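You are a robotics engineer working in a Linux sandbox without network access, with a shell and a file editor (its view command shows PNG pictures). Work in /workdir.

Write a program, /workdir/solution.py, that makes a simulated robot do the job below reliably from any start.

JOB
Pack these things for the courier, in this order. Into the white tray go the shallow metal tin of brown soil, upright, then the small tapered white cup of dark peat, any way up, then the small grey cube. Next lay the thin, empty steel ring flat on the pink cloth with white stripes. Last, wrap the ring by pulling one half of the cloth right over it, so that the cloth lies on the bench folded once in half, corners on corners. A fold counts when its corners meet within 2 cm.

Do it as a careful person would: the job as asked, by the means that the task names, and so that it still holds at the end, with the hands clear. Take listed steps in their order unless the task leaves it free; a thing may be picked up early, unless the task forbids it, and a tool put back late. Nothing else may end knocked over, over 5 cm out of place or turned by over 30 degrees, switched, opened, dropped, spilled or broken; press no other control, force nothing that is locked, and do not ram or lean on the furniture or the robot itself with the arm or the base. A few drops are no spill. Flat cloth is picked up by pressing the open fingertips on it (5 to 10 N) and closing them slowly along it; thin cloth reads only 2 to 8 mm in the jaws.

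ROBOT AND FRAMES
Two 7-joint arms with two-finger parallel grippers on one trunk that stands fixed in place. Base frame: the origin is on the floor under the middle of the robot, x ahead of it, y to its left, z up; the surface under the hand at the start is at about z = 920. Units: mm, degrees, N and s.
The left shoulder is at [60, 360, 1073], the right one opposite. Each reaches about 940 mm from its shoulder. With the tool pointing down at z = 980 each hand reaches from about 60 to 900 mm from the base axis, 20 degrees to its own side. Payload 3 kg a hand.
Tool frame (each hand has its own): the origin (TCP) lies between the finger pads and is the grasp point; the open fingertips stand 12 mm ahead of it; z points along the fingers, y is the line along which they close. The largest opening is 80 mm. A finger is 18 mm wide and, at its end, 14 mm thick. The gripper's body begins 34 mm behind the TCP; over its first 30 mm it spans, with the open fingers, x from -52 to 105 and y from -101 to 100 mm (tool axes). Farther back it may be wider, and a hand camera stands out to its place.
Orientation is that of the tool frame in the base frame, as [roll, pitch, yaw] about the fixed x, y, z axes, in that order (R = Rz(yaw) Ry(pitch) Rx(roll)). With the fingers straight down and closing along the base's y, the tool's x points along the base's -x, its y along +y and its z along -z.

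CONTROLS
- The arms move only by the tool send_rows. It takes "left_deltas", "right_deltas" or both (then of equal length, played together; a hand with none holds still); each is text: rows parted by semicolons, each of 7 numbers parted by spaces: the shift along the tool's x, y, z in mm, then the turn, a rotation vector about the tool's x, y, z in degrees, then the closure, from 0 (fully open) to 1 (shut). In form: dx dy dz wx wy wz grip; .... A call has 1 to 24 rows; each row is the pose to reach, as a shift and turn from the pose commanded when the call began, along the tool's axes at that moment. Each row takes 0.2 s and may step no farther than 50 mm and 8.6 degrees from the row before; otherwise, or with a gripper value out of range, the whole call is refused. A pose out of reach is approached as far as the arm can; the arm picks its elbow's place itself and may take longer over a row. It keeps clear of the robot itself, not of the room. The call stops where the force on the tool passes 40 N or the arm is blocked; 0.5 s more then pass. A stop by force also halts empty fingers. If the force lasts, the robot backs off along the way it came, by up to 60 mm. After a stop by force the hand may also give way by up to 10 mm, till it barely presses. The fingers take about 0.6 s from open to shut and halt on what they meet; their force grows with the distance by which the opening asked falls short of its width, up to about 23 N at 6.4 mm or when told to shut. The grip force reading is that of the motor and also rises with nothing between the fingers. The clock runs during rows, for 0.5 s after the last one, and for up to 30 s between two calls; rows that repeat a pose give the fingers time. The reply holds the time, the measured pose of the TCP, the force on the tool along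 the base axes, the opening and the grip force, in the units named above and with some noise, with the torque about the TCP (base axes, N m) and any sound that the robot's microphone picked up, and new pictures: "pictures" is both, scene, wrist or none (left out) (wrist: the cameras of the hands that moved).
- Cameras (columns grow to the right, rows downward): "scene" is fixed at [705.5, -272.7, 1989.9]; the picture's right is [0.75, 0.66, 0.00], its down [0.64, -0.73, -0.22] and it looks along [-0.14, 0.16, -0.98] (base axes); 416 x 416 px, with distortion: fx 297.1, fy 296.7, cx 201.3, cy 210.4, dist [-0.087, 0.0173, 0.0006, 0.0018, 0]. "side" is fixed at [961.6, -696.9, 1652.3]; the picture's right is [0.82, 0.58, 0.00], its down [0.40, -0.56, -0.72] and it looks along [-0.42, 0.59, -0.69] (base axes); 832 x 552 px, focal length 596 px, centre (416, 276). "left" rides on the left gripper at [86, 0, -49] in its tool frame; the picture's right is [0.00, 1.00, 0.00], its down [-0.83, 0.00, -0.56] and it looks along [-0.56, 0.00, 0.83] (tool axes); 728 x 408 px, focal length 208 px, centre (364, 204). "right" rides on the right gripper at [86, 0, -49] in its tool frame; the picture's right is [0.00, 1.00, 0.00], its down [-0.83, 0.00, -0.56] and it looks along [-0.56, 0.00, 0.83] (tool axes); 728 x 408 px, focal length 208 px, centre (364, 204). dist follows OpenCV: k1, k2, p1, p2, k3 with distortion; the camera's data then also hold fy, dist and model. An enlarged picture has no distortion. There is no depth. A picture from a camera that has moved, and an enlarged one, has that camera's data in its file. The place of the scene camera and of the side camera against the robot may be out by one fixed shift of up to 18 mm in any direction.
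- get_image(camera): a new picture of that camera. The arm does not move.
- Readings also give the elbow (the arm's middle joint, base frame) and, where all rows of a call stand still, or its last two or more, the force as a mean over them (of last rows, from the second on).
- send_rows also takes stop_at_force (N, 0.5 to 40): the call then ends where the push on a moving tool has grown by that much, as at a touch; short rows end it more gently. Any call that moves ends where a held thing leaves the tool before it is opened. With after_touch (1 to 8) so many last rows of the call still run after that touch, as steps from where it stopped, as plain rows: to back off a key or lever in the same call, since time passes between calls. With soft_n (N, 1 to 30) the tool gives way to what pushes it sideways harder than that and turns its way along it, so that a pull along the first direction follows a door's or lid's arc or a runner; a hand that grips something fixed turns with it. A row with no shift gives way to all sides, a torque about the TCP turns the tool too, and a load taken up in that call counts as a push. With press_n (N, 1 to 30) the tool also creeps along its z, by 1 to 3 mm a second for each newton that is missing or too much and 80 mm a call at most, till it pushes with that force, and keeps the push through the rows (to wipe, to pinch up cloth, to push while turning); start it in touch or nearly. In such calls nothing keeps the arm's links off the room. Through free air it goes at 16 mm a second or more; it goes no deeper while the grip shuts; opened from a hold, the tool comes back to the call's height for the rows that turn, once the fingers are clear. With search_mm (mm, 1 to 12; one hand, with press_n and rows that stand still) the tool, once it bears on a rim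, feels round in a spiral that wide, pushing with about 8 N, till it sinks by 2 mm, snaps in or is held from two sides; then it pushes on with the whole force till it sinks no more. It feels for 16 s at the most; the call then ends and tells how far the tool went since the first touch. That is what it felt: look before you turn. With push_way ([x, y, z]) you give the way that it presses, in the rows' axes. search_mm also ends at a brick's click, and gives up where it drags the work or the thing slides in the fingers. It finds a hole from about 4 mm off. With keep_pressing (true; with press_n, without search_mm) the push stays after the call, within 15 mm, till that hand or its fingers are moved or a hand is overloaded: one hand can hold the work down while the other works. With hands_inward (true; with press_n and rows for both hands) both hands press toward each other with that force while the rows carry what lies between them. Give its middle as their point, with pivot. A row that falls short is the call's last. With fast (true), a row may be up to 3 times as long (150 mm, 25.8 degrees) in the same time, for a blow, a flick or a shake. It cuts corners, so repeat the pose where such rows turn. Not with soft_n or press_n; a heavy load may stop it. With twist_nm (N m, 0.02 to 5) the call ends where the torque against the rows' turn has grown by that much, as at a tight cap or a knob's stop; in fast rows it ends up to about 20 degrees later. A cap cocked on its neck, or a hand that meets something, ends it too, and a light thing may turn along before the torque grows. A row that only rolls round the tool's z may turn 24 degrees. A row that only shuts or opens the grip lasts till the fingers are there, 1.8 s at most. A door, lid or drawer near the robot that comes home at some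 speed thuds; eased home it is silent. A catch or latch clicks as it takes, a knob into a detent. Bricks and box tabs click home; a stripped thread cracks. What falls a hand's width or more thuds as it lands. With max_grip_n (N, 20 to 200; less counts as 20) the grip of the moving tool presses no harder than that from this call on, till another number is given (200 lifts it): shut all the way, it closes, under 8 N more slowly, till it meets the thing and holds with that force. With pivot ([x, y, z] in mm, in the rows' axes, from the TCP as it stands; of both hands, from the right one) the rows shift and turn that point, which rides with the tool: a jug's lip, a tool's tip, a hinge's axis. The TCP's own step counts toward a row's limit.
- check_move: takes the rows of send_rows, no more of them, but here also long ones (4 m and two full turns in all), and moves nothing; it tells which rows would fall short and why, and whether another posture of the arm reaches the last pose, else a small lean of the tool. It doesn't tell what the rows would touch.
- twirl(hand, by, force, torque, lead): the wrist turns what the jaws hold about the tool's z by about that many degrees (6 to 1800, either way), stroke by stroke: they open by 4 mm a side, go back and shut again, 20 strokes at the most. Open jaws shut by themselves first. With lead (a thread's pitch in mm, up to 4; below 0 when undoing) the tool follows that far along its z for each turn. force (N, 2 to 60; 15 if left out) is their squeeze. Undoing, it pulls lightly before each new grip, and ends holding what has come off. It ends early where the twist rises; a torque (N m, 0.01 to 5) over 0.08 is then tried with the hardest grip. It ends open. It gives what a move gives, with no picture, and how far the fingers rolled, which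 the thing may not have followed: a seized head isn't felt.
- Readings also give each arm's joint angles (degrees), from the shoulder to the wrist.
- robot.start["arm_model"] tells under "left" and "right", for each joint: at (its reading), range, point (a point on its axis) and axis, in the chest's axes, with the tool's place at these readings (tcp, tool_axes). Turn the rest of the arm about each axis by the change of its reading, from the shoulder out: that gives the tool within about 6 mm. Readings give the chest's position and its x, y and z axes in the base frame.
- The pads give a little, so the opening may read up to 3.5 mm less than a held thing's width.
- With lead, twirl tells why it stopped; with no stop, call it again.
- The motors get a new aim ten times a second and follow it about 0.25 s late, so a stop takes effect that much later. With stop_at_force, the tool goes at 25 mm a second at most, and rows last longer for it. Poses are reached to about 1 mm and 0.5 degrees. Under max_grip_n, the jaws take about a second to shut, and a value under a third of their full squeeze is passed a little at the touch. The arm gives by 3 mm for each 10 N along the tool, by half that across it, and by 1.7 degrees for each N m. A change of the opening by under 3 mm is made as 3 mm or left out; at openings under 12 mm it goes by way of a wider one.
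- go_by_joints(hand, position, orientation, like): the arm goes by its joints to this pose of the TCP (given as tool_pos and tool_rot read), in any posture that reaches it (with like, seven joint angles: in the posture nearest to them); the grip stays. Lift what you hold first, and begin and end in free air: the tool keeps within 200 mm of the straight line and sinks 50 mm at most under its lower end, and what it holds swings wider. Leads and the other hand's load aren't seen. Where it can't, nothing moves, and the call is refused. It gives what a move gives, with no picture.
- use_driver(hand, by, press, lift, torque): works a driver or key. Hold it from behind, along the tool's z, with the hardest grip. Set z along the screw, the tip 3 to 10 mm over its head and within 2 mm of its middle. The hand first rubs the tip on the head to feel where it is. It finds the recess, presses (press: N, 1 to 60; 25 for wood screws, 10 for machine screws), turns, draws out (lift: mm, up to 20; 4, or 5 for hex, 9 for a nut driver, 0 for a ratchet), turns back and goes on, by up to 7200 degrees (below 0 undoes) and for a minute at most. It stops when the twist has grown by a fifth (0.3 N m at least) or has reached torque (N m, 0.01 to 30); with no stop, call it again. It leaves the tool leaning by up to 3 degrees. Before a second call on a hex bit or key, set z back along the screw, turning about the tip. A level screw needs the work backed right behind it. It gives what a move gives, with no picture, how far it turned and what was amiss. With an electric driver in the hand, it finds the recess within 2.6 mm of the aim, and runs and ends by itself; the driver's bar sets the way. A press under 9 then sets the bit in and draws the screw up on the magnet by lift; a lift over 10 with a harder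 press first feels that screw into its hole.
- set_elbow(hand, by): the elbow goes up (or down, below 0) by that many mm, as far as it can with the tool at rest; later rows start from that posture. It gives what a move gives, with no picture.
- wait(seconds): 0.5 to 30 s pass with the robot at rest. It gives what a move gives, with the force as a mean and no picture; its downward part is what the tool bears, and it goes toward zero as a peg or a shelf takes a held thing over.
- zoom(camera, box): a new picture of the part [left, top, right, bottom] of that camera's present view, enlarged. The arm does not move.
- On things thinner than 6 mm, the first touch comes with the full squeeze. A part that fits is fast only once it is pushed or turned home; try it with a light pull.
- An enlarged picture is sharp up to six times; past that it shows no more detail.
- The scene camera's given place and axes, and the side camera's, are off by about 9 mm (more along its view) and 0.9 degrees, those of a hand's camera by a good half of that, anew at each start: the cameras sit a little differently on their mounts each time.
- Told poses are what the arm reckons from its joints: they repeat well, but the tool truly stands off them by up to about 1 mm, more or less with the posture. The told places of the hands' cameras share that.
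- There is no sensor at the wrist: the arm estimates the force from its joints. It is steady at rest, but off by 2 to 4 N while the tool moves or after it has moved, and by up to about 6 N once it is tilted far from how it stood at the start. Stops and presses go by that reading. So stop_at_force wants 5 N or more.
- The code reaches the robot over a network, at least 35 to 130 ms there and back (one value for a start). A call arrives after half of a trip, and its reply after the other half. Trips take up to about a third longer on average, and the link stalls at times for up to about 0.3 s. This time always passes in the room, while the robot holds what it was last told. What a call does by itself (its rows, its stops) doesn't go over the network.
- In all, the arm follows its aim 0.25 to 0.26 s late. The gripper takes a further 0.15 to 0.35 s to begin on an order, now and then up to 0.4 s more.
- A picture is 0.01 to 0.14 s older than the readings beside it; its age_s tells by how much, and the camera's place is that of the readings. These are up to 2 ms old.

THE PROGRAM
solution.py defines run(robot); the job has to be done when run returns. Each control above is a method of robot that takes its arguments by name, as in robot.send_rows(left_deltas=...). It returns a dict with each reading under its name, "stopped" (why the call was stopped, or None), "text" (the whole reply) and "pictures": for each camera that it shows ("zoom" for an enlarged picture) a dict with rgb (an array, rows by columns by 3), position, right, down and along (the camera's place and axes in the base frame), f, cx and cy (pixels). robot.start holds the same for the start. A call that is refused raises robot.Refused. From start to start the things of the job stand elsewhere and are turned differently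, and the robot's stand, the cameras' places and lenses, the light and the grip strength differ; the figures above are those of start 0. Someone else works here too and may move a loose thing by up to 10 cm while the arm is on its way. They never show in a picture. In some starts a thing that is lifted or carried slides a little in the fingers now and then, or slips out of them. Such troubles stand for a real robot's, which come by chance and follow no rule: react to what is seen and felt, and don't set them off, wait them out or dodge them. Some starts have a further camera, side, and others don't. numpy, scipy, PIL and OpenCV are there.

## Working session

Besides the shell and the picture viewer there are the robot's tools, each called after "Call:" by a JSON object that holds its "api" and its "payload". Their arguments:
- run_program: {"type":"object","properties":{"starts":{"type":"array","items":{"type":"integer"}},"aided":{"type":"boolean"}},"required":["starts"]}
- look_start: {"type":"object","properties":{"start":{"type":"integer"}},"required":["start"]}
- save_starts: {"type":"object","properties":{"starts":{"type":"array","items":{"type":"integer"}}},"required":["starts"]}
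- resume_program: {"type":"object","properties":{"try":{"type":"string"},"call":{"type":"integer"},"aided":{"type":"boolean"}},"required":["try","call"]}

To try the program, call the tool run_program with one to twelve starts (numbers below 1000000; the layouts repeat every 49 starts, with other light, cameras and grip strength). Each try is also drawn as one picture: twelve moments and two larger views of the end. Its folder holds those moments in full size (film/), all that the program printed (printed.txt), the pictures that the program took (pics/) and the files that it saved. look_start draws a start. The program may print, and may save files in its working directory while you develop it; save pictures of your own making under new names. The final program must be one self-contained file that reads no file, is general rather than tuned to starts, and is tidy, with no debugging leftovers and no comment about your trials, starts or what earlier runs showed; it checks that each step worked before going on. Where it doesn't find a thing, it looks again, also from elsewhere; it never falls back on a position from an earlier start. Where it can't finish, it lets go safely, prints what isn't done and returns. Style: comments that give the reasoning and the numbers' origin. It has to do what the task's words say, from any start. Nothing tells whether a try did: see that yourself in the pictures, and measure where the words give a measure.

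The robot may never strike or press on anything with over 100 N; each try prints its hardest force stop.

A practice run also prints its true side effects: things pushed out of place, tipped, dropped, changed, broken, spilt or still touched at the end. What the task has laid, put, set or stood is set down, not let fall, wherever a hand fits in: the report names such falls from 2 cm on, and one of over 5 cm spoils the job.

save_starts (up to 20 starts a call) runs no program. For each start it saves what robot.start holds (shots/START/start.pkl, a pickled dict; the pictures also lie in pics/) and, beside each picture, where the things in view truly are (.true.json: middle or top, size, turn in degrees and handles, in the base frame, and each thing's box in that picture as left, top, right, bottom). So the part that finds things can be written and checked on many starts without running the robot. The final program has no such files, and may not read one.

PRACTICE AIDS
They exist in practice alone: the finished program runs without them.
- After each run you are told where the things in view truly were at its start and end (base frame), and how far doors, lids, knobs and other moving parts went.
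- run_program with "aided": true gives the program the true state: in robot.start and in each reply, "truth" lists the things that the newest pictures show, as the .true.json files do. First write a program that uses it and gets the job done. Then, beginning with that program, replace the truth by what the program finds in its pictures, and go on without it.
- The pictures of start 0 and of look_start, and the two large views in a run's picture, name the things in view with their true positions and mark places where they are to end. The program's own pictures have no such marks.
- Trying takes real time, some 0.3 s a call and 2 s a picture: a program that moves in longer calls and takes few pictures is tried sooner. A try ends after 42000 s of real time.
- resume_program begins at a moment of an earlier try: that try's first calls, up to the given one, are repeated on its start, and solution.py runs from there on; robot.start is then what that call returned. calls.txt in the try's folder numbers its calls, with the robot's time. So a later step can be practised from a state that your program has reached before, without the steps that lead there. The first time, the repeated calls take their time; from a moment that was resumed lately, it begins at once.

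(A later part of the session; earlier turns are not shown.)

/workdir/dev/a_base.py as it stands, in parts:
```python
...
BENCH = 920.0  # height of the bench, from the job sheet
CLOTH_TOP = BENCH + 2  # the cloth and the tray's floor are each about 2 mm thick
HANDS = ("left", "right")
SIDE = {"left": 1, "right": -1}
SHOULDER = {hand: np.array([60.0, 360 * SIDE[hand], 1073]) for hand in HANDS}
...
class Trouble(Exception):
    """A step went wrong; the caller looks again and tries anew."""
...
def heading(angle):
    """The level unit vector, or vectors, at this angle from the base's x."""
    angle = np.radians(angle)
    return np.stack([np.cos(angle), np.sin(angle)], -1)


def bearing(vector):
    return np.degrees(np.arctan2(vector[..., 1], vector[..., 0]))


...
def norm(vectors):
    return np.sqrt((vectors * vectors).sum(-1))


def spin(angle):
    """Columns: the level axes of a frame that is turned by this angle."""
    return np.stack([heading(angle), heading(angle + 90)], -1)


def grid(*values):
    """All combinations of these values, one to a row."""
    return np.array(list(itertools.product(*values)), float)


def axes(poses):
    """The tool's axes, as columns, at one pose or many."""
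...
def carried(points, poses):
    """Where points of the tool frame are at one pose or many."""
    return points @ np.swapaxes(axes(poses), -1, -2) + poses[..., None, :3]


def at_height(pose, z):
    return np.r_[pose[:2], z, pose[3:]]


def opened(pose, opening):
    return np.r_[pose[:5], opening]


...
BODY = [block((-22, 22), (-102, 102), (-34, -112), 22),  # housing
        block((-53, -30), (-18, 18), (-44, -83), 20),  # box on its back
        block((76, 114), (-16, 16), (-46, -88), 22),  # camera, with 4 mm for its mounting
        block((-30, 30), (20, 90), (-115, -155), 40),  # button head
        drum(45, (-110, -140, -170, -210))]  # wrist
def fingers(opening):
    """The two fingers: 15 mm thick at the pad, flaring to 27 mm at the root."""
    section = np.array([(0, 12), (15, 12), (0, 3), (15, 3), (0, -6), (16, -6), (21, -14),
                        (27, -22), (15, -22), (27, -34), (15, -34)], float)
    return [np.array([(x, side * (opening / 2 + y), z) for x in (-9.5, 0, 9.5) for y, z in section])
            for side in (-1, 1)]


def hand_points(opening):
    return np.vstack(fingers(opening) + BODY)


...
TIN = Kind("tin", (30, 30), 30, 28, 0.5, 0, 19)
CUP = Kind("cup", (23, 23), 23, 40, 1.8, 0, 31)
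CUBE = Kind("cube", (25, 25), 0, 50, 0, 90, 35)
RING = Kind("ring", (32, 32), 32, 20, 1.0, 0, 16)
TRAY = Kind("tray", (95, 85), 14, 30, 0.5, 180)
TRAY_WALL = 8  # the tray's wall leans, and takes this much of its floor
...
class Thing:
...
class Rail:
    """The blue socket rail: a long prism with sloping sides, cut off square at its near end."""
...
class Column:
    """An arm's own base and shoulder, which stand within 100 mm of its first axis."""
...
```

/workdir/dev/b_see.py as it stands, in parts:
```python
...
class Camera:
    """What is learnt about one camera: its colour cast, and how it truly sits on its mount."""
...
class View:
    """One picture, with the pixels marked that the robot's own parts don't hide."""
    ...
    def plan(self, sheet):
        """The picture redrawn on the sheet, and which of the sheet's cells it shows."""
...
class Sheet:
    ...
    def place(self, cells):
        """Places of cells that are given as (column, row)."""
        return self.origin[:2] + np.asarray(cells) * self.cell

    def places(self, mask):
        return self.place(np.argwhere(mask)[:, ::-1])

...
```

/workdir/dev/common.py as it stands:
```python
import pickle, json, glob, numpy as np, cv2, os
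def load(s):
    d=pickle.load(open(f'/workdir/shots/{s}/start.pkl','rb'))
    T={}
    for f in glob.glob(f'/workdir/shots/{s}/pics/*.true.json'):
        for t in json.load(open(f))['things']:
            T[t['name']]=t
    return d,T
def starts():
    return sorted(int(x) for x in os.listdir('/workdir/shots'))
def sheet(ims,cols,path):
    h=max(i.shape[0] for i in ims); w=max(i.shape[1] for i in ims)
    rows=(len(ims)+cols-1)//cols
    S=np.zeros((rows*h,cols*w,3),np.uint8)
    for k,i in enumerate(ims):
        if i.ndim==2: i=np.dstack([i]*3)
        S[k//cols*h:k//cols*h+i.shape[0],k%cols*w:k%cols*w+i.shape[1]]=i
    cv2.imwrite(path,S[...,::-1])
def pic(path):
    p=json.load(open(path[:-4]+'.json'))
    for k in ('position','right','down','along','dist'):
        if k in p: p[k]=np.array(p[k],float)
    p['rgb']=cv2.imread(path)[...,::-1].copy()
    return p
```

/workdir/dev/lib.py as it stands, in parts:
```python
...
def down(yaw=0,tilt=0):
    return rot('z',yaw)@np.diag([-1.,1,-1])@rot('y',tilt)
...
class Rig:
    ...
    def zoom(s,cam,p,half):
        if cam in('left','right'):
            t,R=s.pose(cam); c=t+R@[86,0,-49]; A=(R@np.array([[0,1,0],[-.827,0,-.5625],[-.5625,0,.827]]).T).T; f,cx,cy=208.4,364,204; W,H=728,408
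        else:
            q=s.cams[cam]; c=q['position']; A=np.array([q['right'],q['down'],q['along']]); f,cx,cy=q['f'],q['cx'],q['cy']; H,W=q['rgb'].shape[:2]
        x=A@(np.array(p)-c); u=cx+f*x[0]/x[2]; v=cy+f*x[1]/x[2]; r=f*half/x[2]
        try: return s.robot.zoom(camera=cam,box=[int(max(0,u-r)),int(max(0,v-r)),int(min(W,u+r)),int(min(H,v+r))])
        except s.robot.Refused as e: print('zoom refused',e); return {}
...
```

View /workdir/view/a.png

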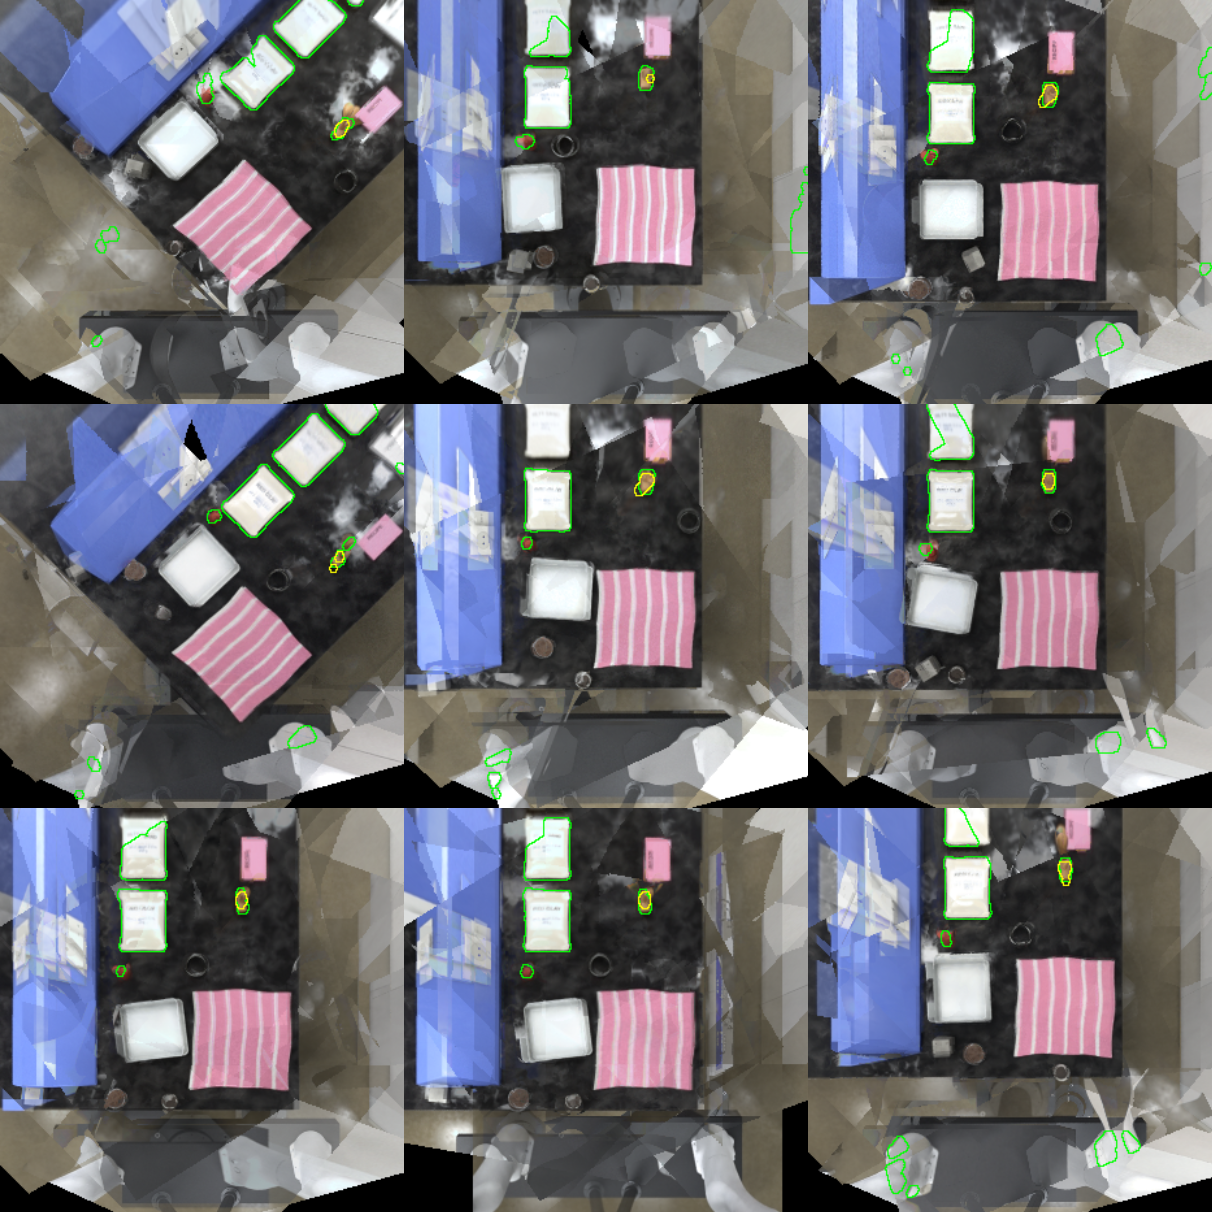

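```bash
cd /workdir/dev; cat > c_arm.py <<'E'
# ---------------------------------------------------------------- the arms

def wrist(hand, poses):
    """Where the forearm ends. From the arm's model: 207 mm behind the TCP, 88 mm off its axis."""
    along = axes(poses)[..., 2]
    flange = poses[..., :3] - 207 * along
    back = SHOULDER[hand] - flange
    back -= (back * along).sum(-1, keepdims=True) * along
    return flange + 88 * back / norm(back)[..., None]


def twist(hand, poses):
    """About what the last joint reads; it runs from -209 to 119."""
    return SIDE[hand] * (poses[..., 3] - bearing(poses[..., :2] - SHOULDER[hand][:2]))


def unwound(hand, poses, near=-45):
    """The poses with their yaw counted so that the last joint reads as near as can be to this."""
    poses = np.array(poses, float)
    poses[..., 3] -= SIDE[hand] * 360 * np.round((twist(hand, poses) - near) / 360)
    return poses


def strain(hand, poses):
    """A cost that is 0 for easy poses, about 10 at the arm's limits and steep beyond them."""
    span = norm(wrist(hand, poses) - SHOULDER[hand])  # 719 when stretched, 170 when folded up
    excess = np.stack([(span - 680) / 32, (260 - span) / 80, (abs(twist(hand, poses) + 45) - 125) / 27])
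    return 10 * (np.maximum(excess, 0) ** 3).sum(0) + 100 * (excess > 1.1).any(0)


def steps(path, pace):
    """Poses along the path's straight legs, no farther apart than pace (mm, degrees, mm of opening)."""
    poses = []
    for a, b in zip(path, path[1:]):
        count = max(norm(b[:3] - a[:3]) / pace[0], norm(b[3:5] - a[3:5]) / pace[1], abs(b[5] - a[5]) / pace[2])
        if count > 0.05:
            poses.extend(np.linspace(a, b, int(np.ceil(count)) + 1)[1:])
    return np.array(poses or path[-1:])


# Steps for a row of 0.2 s. The robot allows 50 mm and 8.6 degrees.
BRISK, STEADY, GENTLE = (45, 8, 80), (28, 6, 80), (10, 3, 80)


class Rig:
    """The robot, moved by poses in the base frame."""

    def __init__(self, robot):
        self.robot = robot
        self.pose = {hand: np.r_[np.zeros(5), 80.0] for hand in HANDS}
        self.frame = {}
        self.load = {hand: None for hand in HANDS}  # points of what a hand holds, in its frame
        self.note(robot.start)
        pictures = robot.start["pictures"]
        # The job sheet tells how far off the cameras' given places and axes may be.
        self.cameras = {hand: Camera(pictures[hand]["rgb"], 4, 0.5) for hand in HANDS}
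        self.cameras["scene"] = Camera(pictures["scene"]["rgb"], 20, 1)
        self.scene = pictures["scene"]

    def note(self, reply):
        self.reading = reply
        for hand in HANDS:
            frame = Rotation.from_euler("xyz", reply[hand + "_tool_rot"], degrees=True).as_matrix()
            yaw, tilt = bearing(frame[:2, 1]) - 90, bearing(np.array([-frame[2, 2], frame[2, 0]]))
            pose = np.r_[reply[hand + "_tool_pos"], yaw, tilt, self.pose[hand][5]]
            self.pose[hand] = unwound(hand, pose, reply[hand + "_joint angles"][6])
            self.frame[hand] = frame

    def width(self, hand):
        return self.reading[hand + "_grip_width"]

    def rows(self, hand, poses):
        """The poses as rows for the robot, which count from the tool as it stands."""
        frame = self.frame[hand]
        table = np.c_[(poses[:, :3] - self.pose[hand][:3]) @ frame,
                      Rotation.from_matrix(frame.T @ axes(poses)).as_rotvec(degrees=True),
                      1 - poses[:, 5].clip(0, 80) / 80]
        return "; ".join(" ".join(f"{value:.3f}" for value in row) for row in table)

    def can_reach(self, hand, path):
        """Ask the robot whether the hand can follow this path from where it is."""
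        poses = steps([self.pose[hand], *path], (150, 45, 80))
        return "every row is in reach" in self.robot.check_move(**{hand + "_deltas": self.rows(hand, poses)})["text"]

    def play(self, poses, **options):
        """Send each hand its poses, one to a row. Returns why they were cut short, or None."""
        count = max(map(len, poses.values()))
        calls = int(np.ceil(count / 24))
        for numbers in np.array_split(np.arange(count), calls):
            part = {hand: rows[np.minimum(numbers, len(rows) - 1)] for hand, rows in poses.items()}
            reply = self.robot.send_rows(**{hand + "_deltas": self.rows(hand, rows) for hand, rows in part.items()},
                                         **options)
            for hand, rows in part.items():
                self.pose[hand][5] = rows[-1, 5]
            self.note(reply)
            if reply["stopped"] or "out of reach" in reply["text"]:
                return reply["stopped"] or "out of reach"
        return None

    def move(self, paths, pace=BRISK, **options):
        """Take each hand along its path. The arm lags by a row, so it rests a row at each bend."""
        poses = {}
        for hand, path in paths.items():
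            legs = zip([self.pose[hand], *path], path)
            poses[hand] = np.vstack([[*steps([a, b], pace), b] for a, b in legs if abs(a - b).max() > 2] or path[-1:])
        if why := self.play(poses, **options):
            raise Trouble(f"a move was cut short ({why})")

    def lower(self, hand, pose):
        """Go slowly to the pose, but no farther than to a touch. Returns by how much it fell short."""
        # 7 N is just over what the force reading is off by while the arm moves.
        self.play({hand: steps([self.pose[hand], pose], (5, 3, 80))}, stop_at_force=7)
        return self.pose[hand][2] - pose[2]

    def jaws(self, hand, opening):
        """Open or shut the jaws; such a row lasts till they are there. Returns their width."""
        self.play({hand: opened(self.pose[hand], opening)[None]})
        return self.width(hand)

    def parts(self):
        """The convex parts of both arms, for leaving them out of pictures."""
        parts = []
        ball = grid(*[(-55, 55)] * 3)  # the links are about 110 mm thick
        for hand, pose in self.pose.items():
            held = [] if self.load[hand] is None else [self.load[hand]]
            parts += [carried(part, pose) for part in fingers(self.width(hand)) + BODY + held]
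            joints = [SHOULDER[hand], np.array(self.reading[hand + "_elbow"]), wrist(hand, pose),
                      pose[:3] - 220 * axes(pose)[:, 2]]
            parts += [np.vstack([a + ball, b + ball]) for a, b in zip(joints, joints[1:])]
        return parts

    def view(self, hand, picture=None):
        picture = picture or self.robot.get_image(camera=hand)["pictures"][hand]
        return View(self.cameras[hand], picture, self.parts())

    def scene_view(self, middle, half):
        """The scene camera's view of a square of the bench; enlarged, it has no distortion."""
        scene = self.scene
        corners = np.c_[middle + grid((-half, half), (-half, half)), np.full(4, BENCH)] - scene["position"]
        q = corners @ np.array([scene["right"], scene["down"], scene["along"]]).T
        pixels = (scene["f"] * q[:, :2] / q[:, 2:] + [scene["cx"], scene["cy"]]).clip(0, scene["rgb"].shape[1::-1])
        box = [int(value) for value in (*pixels.min(0), *pixels.max(0))]
        return View(self.cameras["scene"], self.robot.zoom(camera="scene", box=box)["pictures"]["zoom"], self.parts())


E
cat > d_plan.py <<'E'
# ---------------------------------------------------------------- planning

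def crowding(points, obstacles, margin=5.0):
    """A cost for each set of points: 30 for a touch, and a third of that for each margin more."""
    return sum(30 * np.exp(-obstacle.gap(points).min(-1) / margin) for obstacle in obstacles)


def hand_crowding(poses, obstacles, margin=5.0, load=None):
    """The crowding of the hand at each pose, the bench's share included."""
    points = hand_points(poses[:, 5].max())
    body = carried(np.vstack(BODY), poses)
    bench = 30 * np.exp((BENCH - body[..., 2].min(-1)) / margin)
    points = carried(points if load is None else np.vstack([points, load]), poses)
    return bench + crowding(points, obstacles, margin)


def cheapest(poses, costs, rest, count=4):
    """The best few poses, with their costs. The dear rest of the cost is reckoned only where it can matter."""
    order, totals = np.argsort(costs), np.full(len(costs), np.inf)
    for start in range(0, len(order), 150):
        batch = order[start:start + 150]
        if costs[batch[0]] > min(np.sort(totals)[:count].max(), HOPELESS):
            break
        totals[batch] = costs[batch] + rest(poses[batch])
    return [(totals[i], poses[i]) for i in np.argsort(totals)[:count] if totals[i] < HOPELESS]


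HOPELESS = 80  # a cost that means a collision of some millimetres, or a pose out of reach
HOVER = 45  # from this far over a thing the hand's camera sees all of its top


def grips(hand, thing, obstacles):
    """The best poses for taking hold of a thing, with their costs."""
    kind = thing.kind
    # Leaning clears the rail and lengthens the reach. A cube may also be taken off its middle
    # and a little askew: the jaws then turn it square.
    tilts = (-28, -20, -10, 0, 10, 20, 30, 40)
    if kind is CUBE:
        side, skew, offset, tilt = grid(range(0, 360, 90), range(-20, 21, 5), range(-15, 16, 5), tilts).T
        yaw, slant = thing.yaw + side + skew, np.radians(abs(skew))
        width = 2 * (kind.half[0] / np.cos(slant) + (abs(offset) + 9) * np.tan(slant))
    else:
        yaw, tilt = grid(range(0, 360, 10), tilts).T
        skew = offset = np.zeros(len(yaw))
        width = np.full(len(yaw), 2 * kind.half[0])
    lean = np.radians(abs(tilt))
    height = np.maximum(kind.grip, 12 * np.cos(lean) + 9.5 * np.sin(lean) + 4)  # tips 4 mm off the bench
    poses = unwound(hand, np.c_[thing.xy + offset[:, None] * heading(yaw), thing.foot + height, yaw, tilt,
                                np.minimum(width + 16, 80)])
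    costs = (strain(hand, poses) + 0.1 * abs(tilt) + 0.25 * (abs(skew) + abs(offset))
             + 0.004 * abs(twist(hand, poses)) + 100 * (width > 70))

    def rest(batch):
        return hand_crowding(batch, obstacles) + crowding(carried(np.vstack(BODY), batch), [thing], 2.5)

    return cheapest(poses, costs, rest)


def holding(thing, grip, pose):
    """The thing as it stands when the hand that took it at the grip is at this pose."""
    turn = pose[3] - grip[3]
    return replace(thing, xy=pose[:2] + spin(turn) @ (thing.xy - grip[:2]), yaw=thing.yaw + turn,
                   foot=thing.foot + pose[2] - grip[2])


def load_points(thing, grip):
    return (thing.points() - grip[:3]) @ axes(grip)


def set_downs(hand, thing, grip, places, obstacles, reserved=()):
    """The best poses for setting a held thing down with its middle at one of the places.

    The tilt stays that of the grip, so the thing stays upright. The reserved things aren't
    there yet: the fingers may use their room, the thing may not.
    """
    number, turn = grid(range(len(places)), range(0, 360, 15)).T
    offset = norm(thing.xy - grip[:2]) * heading(bearing(thing.xy - grip[:2]) + turn)
    poses = np.tile(opened(grip, 2 * thing.kind.half[0] + 10), (len(turn), 1))
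    poses[:, :2] = places[number.astype(int)] - offset
    poses[:, 2] += CLOTH_TOP - thing.foot
    poses[:, 3] += turn
    poses = unwound(hand, poses)
    load = load_points(thing, grip)
    tips = np.vstack(fingers(poses[0, 5]))[::2]
    costs = (strain(hand, poses) + 0.006 * abs(poses[:, 3] - grip[3])
             + crowding(carried(load, poses), [*obstacles, *reserved], 4)
             + crowding(carried(tips, poses), obstacles, 4))
    return cheapest(poses, costs, lambda batch: crowding(carried(np.vstack(BODY), batch), obstacles))


def route(hand, start, goal, obstacles, load=None):
    """A path from pose to pose, as low and short as leaves room: up, across by one bend, and down."""
    way = goal - start
    aside = heading(bearing(way) + 90)
    options = []
    for rise, along, swerve, turn in grid((0, 15, 35, 60, 100, 150), (0.2, 0.5, 0.8), range(-150, 151, 50), (0, 0.5, 1)):
        z = min(start[2], goal[2]) + rise
        bend = np.r_[start[:2] + along * way[:2] + swerve * aside, max(z, start[2] + along * way[2]),
                     start[3:5] + turn * way[3:5], goal[5]]
        path = [at_height(start, max(start[2], z)), bend, at_height(goal, max(goal[2], z)), goal]
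        legs = np.diff([start, *path], axis=0)
        rows = np.maximum(norm(legs[:, :3]) / STEADY[0], norm(legs[:, 3:5]) / STEADY[1]).sum()
        # What is carried high falls far if it slips.
        options.append((0.15 * rows + (0.02 if load is None else 0.2) * rise, path))
    best = (np.inf, None)
    for cost, path in sorted(options, key=lambda option: option[0]):
        if cost > best[0] - 1:
            break
        poses = steps(path[:3], (20, 12, 80))
        crowd = hand_crowding(poses, obstacles, 7, load)
        if not np.isfinite(best[0]):
            ends = hand_crowding(np.array([start, goal]), obstacles, 7, load).max()  # can't be helped
        cost += max(crowd.max() - ends, 0) + 0.1 * crowd.sum() + (strain(hand, poses) > 20).any() * 100
        best = min(best, (cost, path), key=lambda option: option[0])
    return best[1]


# Seats in the tray's frame. They leave each thing about 10 mm all round, and its fingers too.
SEATS = {TIN: (0, -36), CUP: (-45, 28), CUBE: (45, 28)}


def seats(tray, away):
    """The things at their seats, mirrored so that the tall cube is far from this place."""
    def mirrored(signs):
        return {kind: Thing(kind, tray.xy + spin(tray.yaw) @ (seat * signs), tray.yaw, CLOTH_TOP)
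                for kind, seat in SEATS.items()}

    return max(map(mirrored, grid((-1, 1), (-1, 1))), key=lambda things: norm(things[CUBE].xy - away))


def tray_places(tray, kind):
    """Places on the tray's floor where the thing fits."""
    room = np.subtract(TRAY.half, TRAY_WALL + kind.half[0] + 5)
    return tray.xy + grid(*(np.linspace(-half, half, int(half / 4) + 1) for half in room)) @ spin(tray.yaw).T


E
cat > t_plan.py <<'E'
import sys,time
from common import *
exec(''.join(open(f).read() for f in('a_base.py','b_see.py','c_arm.py','d_plan.py')))
NAMES={TIN:'wet soil tin',CUP:'peat crucible',CUBE:'test mortar cube',RING:'specimen ring',TRAY:'sample tray'}
np.set_printoptions(precision=0,suppress=True,linewidth=200)
def world(s):
    T=load(s)[1]; b=T['island right side']; E=spin(b['yaw']+90)
    rail=Rail(np.array(b['top'][:2])+E@[-233,504],b['yaw']+90)
    return {k:Thing(k,np.array(T[n]['centre'][:2]),T[n].get('yaw',0)) for k,n in NAMES.items()},[rail,Column('left'),Column('right')],np.array(T['dish cloth']['own_corners'])[:,:2]
def gap(pose,obs,load=None):
    P=hand_points(pose[...,5].max()); P=P if load is None else np.vstack([P,load])
    return min(o.gap(carried(P,pose)).min() for o in obs)
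if __name__=='__main__':
  for s in [int(a) for a in sys.argv[1:]] or starts():
    th,fixed,K=world(s); plan=seats(th[TRAY],K.mean(0))
    for k in (TIN,CUP,CUBE,RING):
        obs=fixed+[t for q,t in th.items() if q is not k]
        t0=time.time()
        G=sorted([(c,h,p) for h in HANDS for c,p in grips(h,th[k],obs)],key=lambda g:g[0])
        if not G: print(s,k.name,'NO GRIP'); continue
        c,h,g=G[0]; t1=time.time()
        if k is RING:
            print(s,k.name,h[0],'c%.0f'%c,g,'gap %.0f'%gap(g,obs)); continue
        plan.pop(k)
        D=set_downs(h,th[k],g,tray_places(th[TRAY],k),obs,list(plan.values())); t2=time.time()
        if not D: print(s,k.name,'NO PLACE'); continue
        c2,d=D[0]; L=load_points(th[k],g)
        path=route(h,at_height(g,g[2]+44),at_height(d,d[2]+42),obs,L); t3=time.time()
        new=holding(th[k],g,d)
        print(s,k.name,h[0],'c%.0f'%c,g[3:],'off %.0f gap %.0f'%(norm(g[:2]-th[k].xy),gap(g,obs)),'| c%.0f'%c2,(new.xy-th[TRAY].xy)@spin(th[TRAY].yaw),'yaw %.0f gap %.0f'%(d[3],gap(d,obs,L)),'| rise %.0f gap %.0f'%(path[1][2]-g[2],gap(steps(path,(10,5,80)),obs,L)),'t %.1f %.1f %.1f'%(t1-t0,t2-t1,t3-t2))
        th[k]=new
E
python t_plan.py
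```

```text
0 tin l c30 [-40. -28.  76.] off 0 gap 3 | c6 [12. 34.] yaw 50 gap 11 | rise 79 gap 3 t 0.1 0.2 0.6
0 cup NO PLACE
0 cube l c1 [-15.   0.  66.] off 0 gap 17 | c3 [ 24. -38.] yaw 45 gap 13 | rise 59 gap 19 t 0.1 0.2 0.2
0 ring r c0 [ 659. -436.  936.  -10.    0.   80.] gap 300
1 tin r c2 [80.  0. 76.] off 0 gap 16 | c2 [ -4. -34.] yaw 95 gap 13 | rise 59 gap 19 t 0.1 0.2 0.2
1 cup l c0 [-20.   0.  62.] off 0 gap 32 | c1 [-25.  33.] yaw -65 gap 17 | rise 59 gap 22 t 0.1 0.2 0.2
1 cube r c0 [90.  0. 66.] off 0 gap 26 | c8 [49. 21.] yaw 0 gap 10 | rise 59 gap 17 t 0.1 0.2 0.4
1 ring l c2 [817.  20. 939. -20. -20.  80.] gap 36
2 tin l c1 [50.  0. 76.] off 0 gap 22 | c2 [-12.  34.] yaw -10 gap 14 | rise 59 gap 20 t 0.1 0.2 0.2
2 cup l c0 [-30.   0.  62.] off 0 gap 27 | c1 [-25. -33.] yaw -15 gap 15 | rise 59 gap 20 t 0.1 0.2 0.2
2 cube l c0 [12.  0. 66.] off 0 gap 70 | c4 [ 49. -13.] yaw -93 gap 11 | rise 59 gap 18 t 0.1 0.2 0.2
2 ring r c2 [849. -76. 939.  20. -20.  80.] gap 163
3 tin l c0 [-40.   0.  76.] off 0 gap 52 | c2 [12. 34.] yaw -100 gap 14 | rise 59 gap 20 t 0.0 0.2 0.2
3 cup r c0 [60.  0. 62.] off 0 gap 55 | c1 [ 25. -33.] yaw 90 gap 16 | rise 44 gap 14 t 0.1 0.2 0.2
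3 cube l c0 [-74.   0.  66.] off 0 gap 32 | c4 [-49. -13.] yaw 1 gap 12 | rise 59 gap 18 t 0.1 0.2 0.2
3 ring r c0 [ 711. -220.  936.   10.    0.   80.] gap 223
4 tin l c28 [-50. -28.  76.] off 0 gap 3 | c7 [  4. -34.] yaw -35 gap 11 | rise 79 gap 6 t 0.1 0.2 0.6
4 cup r c0 [30.  0. 62.] off 0 gap 33 | c3 [51. 16.] yaw 60 gap 14 | rise 44 gap 14 t 0.1 0.2 0.2
4 cube l c0 [17.  0. 66.] off 0 gap 46 | c48 [-57. -30.] yaw 47 gap 2 | rise 44 gap 14 t 0.1 0.2 0.2
4 ring r c0 [ 618. -486.  936.  -10.    0.   80.] gap 310
5 tin l c2 [-110.   10.   76.] off 0 gap 19 | c3 [12. 34.] yaw -80 gap 13 | rise 59 gap 19 t 0.1 0.2 0.2
5 cup l c0 [-50.   0.  62.] off 0 gap 87 | c3 [ 25. -33.] yaw 70 gap 15 | rise 59 gap 20 t 0.1 0.2 0.3
5 cube NO PLACE
5 ring l c0 [767. 125. 936. -20.   0.  80.] gap 32
6 tin r c0 [50.  0. 76.] off 0 gap 31 | c3 [  4. -34.] yaw -10 gap 13 | rise 59 gap 19 t 0.1 0.2 0.2
6 cup l c0 [-40.   0.  62.] off 0 gap 37 | c1 [25. 33.] yaw -10 gap 18 | rise 59 gap 22 t 0.1 0.2 0.4
6 cube r c0 [24.  0. 66.] off 0 gap 36 | c13 [-41.  13.] yaw 54 gap 9 | rise 59 gap 11 t 0.1 0.2 0.2
6 ring r c2 [814.  -5. 939.  30. -20.  80.] gap 82
7 tin r c0 [30.  0. 76.] off 0 gap 30 | c2 [ 12. -34.] yaw 15 gap 14 | rise 59 gap 20 t 0.1 0.3 0.2
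7 cup l c0 [-50.   0.  62.] off 0 gap 84 | c1 [25. 33.] yaw -5 gap 15 | rise 59 gap 21 t 0.1 0.2 0.2
7 cube r c9 [95.  0. 70.] off 10 gap 12 | c14 [-49. -21.] yaw 95 gap 7 | rise 44 gap 14 t 0.5 0.2 0.2
7 ring r c0 [ 821. -251.  936.   10.    0.   80.] gap 306
8 tin r c1 [140.   0.  76.] off 0 gap 19 | c10 [20. 34.] yaw 110 gap 13 | rise 44 gap 14 t 0.1 0.2 0.2
8 cup r c0 [50.  0. 62.] off 0 gap 62 | c65 [59. -0.] yaw 170 gap -1 | rise 44 gap 14 t 0.1 0.3 1.4
8 cube l c0 [19.  0. 66.] off 0 gap 27 | c1 [-33. -21.] yaw 49 gap 13 | rise 59 gap 19 t 0.1 0.4 0.7
8 ring l c0 [762.  41. 936. -20.   0.  80.] gap 90
9 tin r c0 [60.  0. 76.] off 0 gap 34 | c2 [12. 34.] yaw 75 gap 13 | rise 59 gap 18 t 0.1 0.2 0.3
9 cup l c0 [-40.   0.  62.] off 0 gap 75 | c2 [ 34. -33.] yaw -70 gap 11 | rise 59 gap 22 t 0.1 0.2 0.2
9 cube r c4 [90.  0. 66.] off 0 gap 16 | c56 [-57.  47.] yaw 165 gap -1 | rise 59 gap 14 t 0.1 0.2 1.5
9 ring r c4 [873. -73. 939. 190.  30.  80.] gap 127
10 tin r c4 [30.  0. 76.] off 0 gap 13 | c2 [-4. 34.] yaw 30 gap 13 | rise 59 gap 19 t 0.1 0.2 0.2
10 cup r c0 [50.  0. 62.] off 0 gap 35 | c9 [-51.  -8.] yaw -40 gap 6 | rise 59 gap 18 t 0.1 0.2 0.3
10 cube l c0 [-14.   0.  66.] off 0 gap 89 | c3 [ 24. -30.] yaw 46 gap 13 | rise 59 gap 19 t 0.1 0.2 0.2
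10 ring r c1 [ 849. -229.  937.   10.  -10.   80.] gap 224
11 tin l c16 [-60. -28.  76.] off 0 gap 11 | c6 [ 4. 34.] yaw 45 gap 11 | rise 79 gap 12 t 0.1 0.2 0.6
11 cup NO PLACE
11 cube l c0 [ 0.  0. 66.] off 0 gap 20 | c10 [ 41. -21.] yaw -90 gap 8 | rise 44 gap 14 t 0.1 0.2 0.2
11 ring r c1 [ 836. -190.  937.   10.  -10.   80.] gap 38
12 tin l c0 [ 0.  0. 76.] off 0 gap 37 | c2 [12. 34.] yaw 45 gap 13 | rise 59 gap 19 t 0.1 0.2 0.2
12 cup l c0 [-30.   0.  62.] off 0 gap 99 | c2 [ 25. -33.] yaw 30 gap 16 | rise 59 gap 21 t 0.1 0.2 0.3
12 cube l c3 [-38. -10.  66.] off 0 gap 16 | c5 [-49. -13.] yaw -38 gap 10 | rise 59 gap 4 t 0.1 0.2 0.5
12 ring r c0 [ 545. -333.  936.    0.    0.   80.] gap 269
13 tin r c0 [80.  0. 76.] off 0 gap 25 | c3 [ 12. -34.] yaw 185 gap 14 | rise 59 gap 20 t 0.1 0.2 0.2
13 cup l c0 [-30.   0.  62.] off 0 gap 25 | c1 [25. 33.] yaw -15 gap 15 | rise 59 gap 20 t 0.1 0.2 0.4
13 cube l c0 [-41.   0.  66.] off 0 gap 31 | c4 [-49.  13.] yaw -86 gap 11 | rise 59 gap 18 t 0.1 0.2 0.2
13 ring r c1 [ 810. -116.  937.   20.  -10.   80.] gap 171
14 tin r c1 [40.  0. 76.] off 0 gap 23 | c3 [-12.  34.] yaw 10 gap 14 | rise 59 gap 20 t 0.1 0.2 0.2
14 cup r c0 [60.  0. 62.] off 0 gap 69 | c6 [-51. -24.] yaw 105 gap 9 | rise 44 gap 14 t 0.1 0.2 0.2
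14 cube l c2 [90.  0. 66.] off 0 gap 24 | c2 [ 33. -21.] yaw 45 gap 15 | rise 59 gap 20 t 0.1 0.2 0.2
14 ring r c1 [820. -98. 937.  20. -10.  80.] gap 154
15 tin r c0 [20.  0. 76.] off 0 gap 41 | c3 [12. 34.] yaw 95 gap 14 | rise 59 gap 20 t 0.1 0.2 0.2
15 cup r c0 [70.  0. 62.] off 0 gap 37 | c1 [ 25. -33.] yaw 100 gap 15 | rise 59 gap 21 t 0.1 0.2 0.3
15 cube r c0 [27.  0. 66.] off 0 gap 54 | c7 [-41.  -4.] yaw 42 gap 10 | rise 59 gap 14 t 0.1 0.2 0.5
15 ring r c0 [ 724. -166.  936.   20.    0.   80.] gap 230
16 tin l c1 [50.  0. 76.] off 0 gap 17 | c2 [-12. -34.] yaw 50 gap 13 | rise 59 gap 19 t 0.1 0.2 0.2
16 cup l c0 [-30.   0.  62.] off 0 gap 50 | c2 [-25.  33.] yaw -120 gap 15 | rise 44 gap 14 t 0.1 0.2 0.2
16 cube l c9 [-59. -28.  70.] off 15 gap 18 | c25 [ 57. -13.] yaw -44 gap 4 | rise 59 gap 3 t 0.2 0.2 0.9
16 ring r c0 [ 677. -226.  936.   10.    0.   80.] gap 37
17 tin l c0 [-60.   0.  76.] off 0 gap 28 | c2 [ 12. -34.] yaw -15 gap 13 | rise 59 gap 19 t 0.0 0.2 0.2
17 cup r c0 [40.  0. 62.] off 0 gap 30 | c1 [25. 33.] yaw 10 gap 15 | rise 59 gap 20 t 0.1 0.2 0.2
17 cube l c0 [-54.   0.  66.] off 0 gap 80 | c4 [-49.  13.] yaw -99 gap 10 | rise 59 gap 17 t 0.1 0.2 0.2
17 ring r c0 [ 816. -229.  936.   10.    0.   80.] gap 255
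18 tin r c0 [70.  0. 76.] off 0 gap 46 | c4 [ 20. -34.] yaw 160 gap 12 | rise 59 gap 20 t 0.1 0.2 0.2
18 cup r c0 [50.  0. 62.] off 0 gap 39 | c19 [51. 24.] yaw 110 gap 9 | rise 59 gap 19 t 0.1 0.2 1.0
18 cube l c5 [-2.  0. 73.] off 0 gap 18 | c1 [-33.  21.] yaw 58 gap 12 | rise 59 gap 14 t 0.1 0.2 0.3
18 ring r c0 [ 810. -176.  936.   10.    0.   80.] gap 228
19 tin r c0 [20.  0. 76.] off 0 gap 27 | c3 [12. 34.] yaw 95 gap 14 | rise 59 gap 20 t 0.1 0.2 0.3
19 cup r c0 [50.  0. 62.] off 0 gap 32 | c2 [ 25. -33.] yaw 95 gap 15 | rise 44 gap 14 t 0.1 0.2 0.2
19 cube r c0 [90.  0. 66.] off 0 gap 26 | c9 [-41. -13.] yaw 30 gap 10 | rise 59 gap 12 t 0.1 0.2 0.5
19 ring r c2 [ 850. -138.  939.   20.  -20.   80.] gap 106
20 tin r c1 [180.   0.  76.] off 0 gap 20 | c2 [  4. -34.] yaw 180 gap 13 | rise 59 gap 19 t 0.1 0.2 0.2
20 cup r c0 [60.  0. 62.] off 0 gap 42 | c3 [42. 24.] yaw 120 gap 11 | rise 59 gap 22 t 0.1 0.2 0.2
20 cube l c0 [17.  0. 66.] off 0 gap 59 | c4 [-33.  30.] yaw 47 gap 8 | rise 59 gap 17 t 0.1 0.2 0.2
20 ring r c4 [872. -90. 939. 180.  30.  80.] gap 135
21 tin r c13 [ 20. -20.  76.] off 0 gap 7 | c4 [ -4. -34.] yaw 170 gap 14 | rise 44 gap 12 t 0.1 0.2 0.3
21 cup l c0 [-40.   0.  62.] off 0 gap 36 | c1 [-25.  33.] yaw -25 gap 17 | rise 59 gap 22 t 0.1 0.2 0.2
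21 cube r c10 [ -9. -28.  76.] off 0 gap 21 | c18 [49. 13.] yaw 96 gap 5 | rise 44 gap 14 t 0.3 0.2 0.3
21 ring r c1 [ 844. -150.  937.   10.  -10.   80.] gap 173
22 tin r c0 [60.  0. 76.] off 0 gap 27 | c2 [ 12. -34.] yaw 15 gap 14 | rise 59 gap 20 t 0.1 0.2 0.2
22 cup r c0 [50.  0. 62.] off 0 gap 52 | c2 [25. 33.] yaw -10 gap 16 | rise 59 gap 21 t 0.1 0.2 0.2
22 cube r c2 [90.  0. 66.] off 0 gap 17 | c11 [-49. -13.] yaw 90 gap 6 | rise 44 gap 14 t 0.1 0.2 0.2
22 ring r c0 [ 785. -259.  936.   10.    0.   80.] gap 261
23 tin r c0 [130.   0.  76.] off 0 gap 28 | c2 [ 12. -34.] yaw 175 gap 14 | rise 59 gap 19 t 0.1 0.2 0.2
23 cup r c0 [50.  0. 62.] off 0 gap 70 | c2 [34. 33.] yaw -25 gap 10 | rise 59 gap 23 t 0.1 0.2 0.2
23 cube l c0 [19.  0. 66.] off 0 gap 32 | c3 [-41.  21.] yaw 64 gap 11 | rise 59 gap 18 t 0.1 0.2 0.2
23 ring r c6 [875. -11. 939. 190.  40.  80.] gap 98
24 tin r c0 [70.  0. 76.] off 0 gap 35 | c2 [12. 34.] yaw 85 gap 14 | rise 59 gap 20 t 0.1 0.2 0.2
24 cup r c0 [40.  0. 62.] off 0 gap 57 | c3 [ 42. -24.] yaw -35 gap 7 | rise 44 gap 14 t 0.1 0.2 0.2
24 cube r c0 [90.  0. 66.] off 0 gap 26 | c56 [ 41. -21.] yaw -45 gap -1 | rise 59 gap 2 t 0.1 0.2 0.3
24 ring r c1 [ 850. -196.  937.   10.  -10.   80.] gap 177
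25 tin r c0 [70.  0. 76.] off 0 gap 29 | c2 [ -4. -34.] yaw 85 gap 13 | rise 59 gap 19 t 0.0 0.2 0.2
25 cup r c0 [50.  0. 62.] off 0 gap 149 | c1 [-25.  33.] yaw 110 gap 17 | rise 59 gap 22 t 0.1 0.2 0.2
25 cube r c5 [90.  0. 66.] off 10 gap 14 | c13 [41. 21.] yaw 210 gap 9 | rise 59 gap 10 t 0.3 0.2 0.5
25 ring r c0 [ 719. -196.  936.   10.    0.   80.] gap 218
26 tin r c1 [40.  0. 76.] off 0 gap 22 | c25 [-28.  42.] yaw 220 gap 5 | rise 59 gap 15 t 0.1 0.2 1.5
26 cup l c0 [-30.   0.  62.] off 0 gap 60 | c1 [-25. -33.] yaw 0 gap 18 | rise 59 gap 26 t 0.1 0.2 0.2
26 cube l c7 [-85.  20.  68.] off 0 gap 13 | c2 [41.  4.] yaw -70 gap 17 | rise 44 gap 14 t 0.2 0.2 0.2
26 ring r c1 [ 838. -244.  937.   10.  -10.   80.] gap 277
27 tin l c0 [ 0.  0. 76.] off 0 gap 33 | c2 [ 12. -34.] yaw 15 gap 14 | rise 59 gap 20 t 0.1 0.2 0.2
27 cup l c0 [-50.   0.  62.] off 0 gap 51 | c1 [25. 33.] yaw -20 gap 15 | rise 59 gap 20 t 0.1 0.2 0.2
27 cube r c13 [  2. -28.  79.] off 5 gap 20 | c19 [-41.  21.] yaw 62 gap 8 | rise 59 gap 11 t 0.3 0.2 0.5
27 ring r c0 [726.   0. 936.  10.   0.  80.] gap 27
28 tin l c0 [-10.   0.  76.] off 0 gap 39 | c2 [-12.  34.] yaw 5 gap 14 | rise 59 gap 20 t 0.1 0.2 0.2
28 cup l c0 [-40.   0.  62.] off 0 gap 101 | c1 [-25. -33.] yaw -25 gap 16 | rise 59 gap 21 t 0.1 0.2 0.2
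28 cube l c8 [  5. -10.  66.] off 15 gap 12 | c4 [ 41. -21.] yaw -85 gap 12 | rise 59 gap 13 t 0.2 0.2 0.6
28 ring r c1 [ 855. -251.  937.   10.  -10.   80.] gap 225
29 tin r c0 [50.  0. 76.] off 0 gap 29 | c2 [-12.  34.] yaw 5 gap 14 | rise 59 gap 20 t 0.1 0.2 0.2
29 cup r c0 [40.  0. 62.] off 0 gap 48 | c2 [-25. -33.] yaw -5 gap 15 | rise 59 gap 21 t 0.1 0.2 0.2
29 cube l c9 [-25.   0.  66.] off 15 gap 10 | c7 [ 41. -21.] yaw 65 gap 12 | rise 59 gap 12 t 0.3 0.2 0.5
29 ring r c1 [ 861. -312.  937.    0.  -10.   80.] gap 272
30 tin r c3 [180.  10.  76.] off 0 gap 15 | c3 [  4. -34.] yaw 180 gap 14 | rise 79 gap 19 t 0.1 0.2 0.4
30 cup r c0 [60.  0. 62.] off 0 gap 40 | c5 [51. 16.] yaw 105 gap 14 | rise 59 gap 20 t 0.1 0.2 0.2
30 cube l c1 [-9.  0. 66.] off 0 gap 16 | c3 [-24.  30.] yaw 36 gap 13 | rise 59 gap 18 t 0.1 0.2 0.2
30 ring r c0 [ 760. -100.  936.   20.    0.   80.] gap 182
31 tin l c0 [-30.   0.  76.] off 0 gap 40 | c2 [ 12. -34.] yaw -15 gap 14 | rise 59 gap 20 t 0.0 0.2 0.2
31 cup l c0 [-50.   0.  62.] off 0 gap 144 | c2 [25. 33.] yaw -5 gap 15 | rise 59 gap 20 t 0.1 0.2 0.3
31 cube NO PLACE
31 ring r c1 [ 826. -204.  937.   10.  -10.   80.] gap 241
32 tin r c8 [180.  20.  76.] off 0 gap 8 | c3 [ 4. 34.] yaw 180 gap 13 | rise 79 gap 15 t 0.1 0.2 0.5
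32 cup r c0 [50.  0. 62.] off 0 gap 26 | c1 [ 25. -33.] yaw 5 gap 17 | rise 59 gap 22 t 0.0 0.2 0.2
32 cube r c0 [31.  0. 66.] off 0 gap 36 | c40 [ 24. -30.] yaw 1 gap -0 | rise 59 gap 2 t 0.1 0.2 0.3
32 ring r c2 [ 854. -156.  939.   10.  -20.   80.] gap 206
33 tin l c1 [-70.  10.  76.] off 0 gap 27 | c3 [ 12. -34.] yaw 35 gap 14 | rise 59 gap 20 t 0.0 0.2 0.2
33 cup l c0 [-20.   0.  62.] off 0 gap 28 | c1 [25. 33.] yaw 10 gap 15 | rise 59 gap 20 t 0.0 0.2 0.2
33 cube l c0 [-20.   0.  66.] off 0 gap 55 | c3 [-49.  13.] yaw -65 gap 12 | rise 44 gap 14 t 0.0 0.2 0.2
33 ring l c2 [822.  58. 939.   0. -20.  80.] gap 32
34 tin r c0 [70.  0. 76.] off 0 gap 29 | c2 [ 12. -34.] yaw 25 gap 14 | rise 59 gap 20 t 0.0 0.2 0.2
34 cup r c0 [60.  0. 62.] off 0 gap 51 | c2 [25. 33.] yaw 15 gap 15 | rise 59 gap 20 t 0.0 0.2 0.2
34 cube l c26 [-11. -20.  70.] off 15 gap 7 | c4 [-41.  21.] yaw -71 gap 12 | rise 79 gap 1 t 0.3 0.2 1.1
34 ring l c0 [732.  19. 936. -30.   0.  80.] gap 32
35 tin l c0 [10.  0. 76.] off 0 gap 23 | c2 [12. 34.] yaw -65 gap 14 | rise 59 gap 20 t 0.1 0.2 0.2
35 cup l c0 [-20.   0.  62.] off 0 gap 48 | c1 [ 25. -33.] yaw -35 gap 15 | rise 44 gap 14 t 0.1 0.2 0.2
35 cube l c4 [-5.  0. 66.] off 10 gap 15 | c4 [-49. -13.] yaw 40 gap 12 | rise 44 gap 14 t 0.1 0.2 0.2
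35 ring r c0 [ 713. -243.  936.   10.    0.   80.] gap 133
36 tin l c1 [ 0.  0. 76.] off 0 gap 19 | c2 [ 12. -34.] yaw -15 gap 13 | rise 59 gap 16 t 0.1 0.2 0.4
36 cup l c0 [-20.   0.  62.] off 0 gap 25 | c1 [25. 33.] yaw -20 gap 15 | rise 59 gap 21 t 0.1 0.2 0.3
36 cube l c0 [-15.   0.  66.] off 0 gap 40 | c4 [-49.  13.] yaw -90 gap 12 | rise 59 gap 18 t 0.1 0.2 0.2
36 ring r c4 [873. -50. 939. 190.  30.  80.] gap 137
37 tin l c2 [-90.   0.  76.] off 0 gap 15 | c2 [ 12. -34.] yaw -15 gap 14 | rise 44 gap 14 t 0.1 0.2 0.2
37 cup r c0 [50.  0. 62.] off 0 gap 43 | c2 [34. 33.] yaw -25 gap 10 | rise 59 gap 22 t 0.1 0.2 0.2
37 cube r c2 [90.  0. 66.] off 0 gap 16 | c19 [-49. -21.] yaw 90 gap 6 | rise 44 gap 14 t 0.1 0.2 0.9
37 ring r c4 [860. -58. 939. 180.  30.  80.] gap 124
38 tin r c0 [50.  0. 76.] off 0 gap 68 | c11 [ 28. -34.] yaw 110 gap 7 | rise 59 gap 19 t 0.0 0.2 0.2
38 cup l c0 [-40.   0.  62.] off 0 gap 32 | c5 [-42. -33.] yaw -175 gap 5 | rise 59 gap 22 t 0.0 0.2 0.2
38 cube l c0 [ 4.  0. 66.] off 0 gap 52 | c46 [33. 21.] yaw -56 gap -0 | rise 59 gap 14 t 0.1 0.2 1.3
38 ring r c0 [ 621. -339.  936.    0.    0.   80.] gap 201
39 tin r c0 [40.  0. 76.] off 0 gap 22 | c2 [-12. -34.] yaw 100 gap 14 | rise 59 gap 20 t 0.0 0.2 0.2
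39 cup r c0 [30.  0. 62.] off 0 gap 196 | c3 [-34.  33.] yaw 135 gap 8 | rise 59 gap 22 t 0.0 0.2 0.3
39 cube l c1 [ 3.  0. 66.] off 0 gap 16 | c3 [49. 13.] yaw 3 gap 12 | rise 59 gap 17 t 0.0 0.2 0.4
39 ring r c2 [826. -34. 939.  40. -20.  80.] gap 34
```

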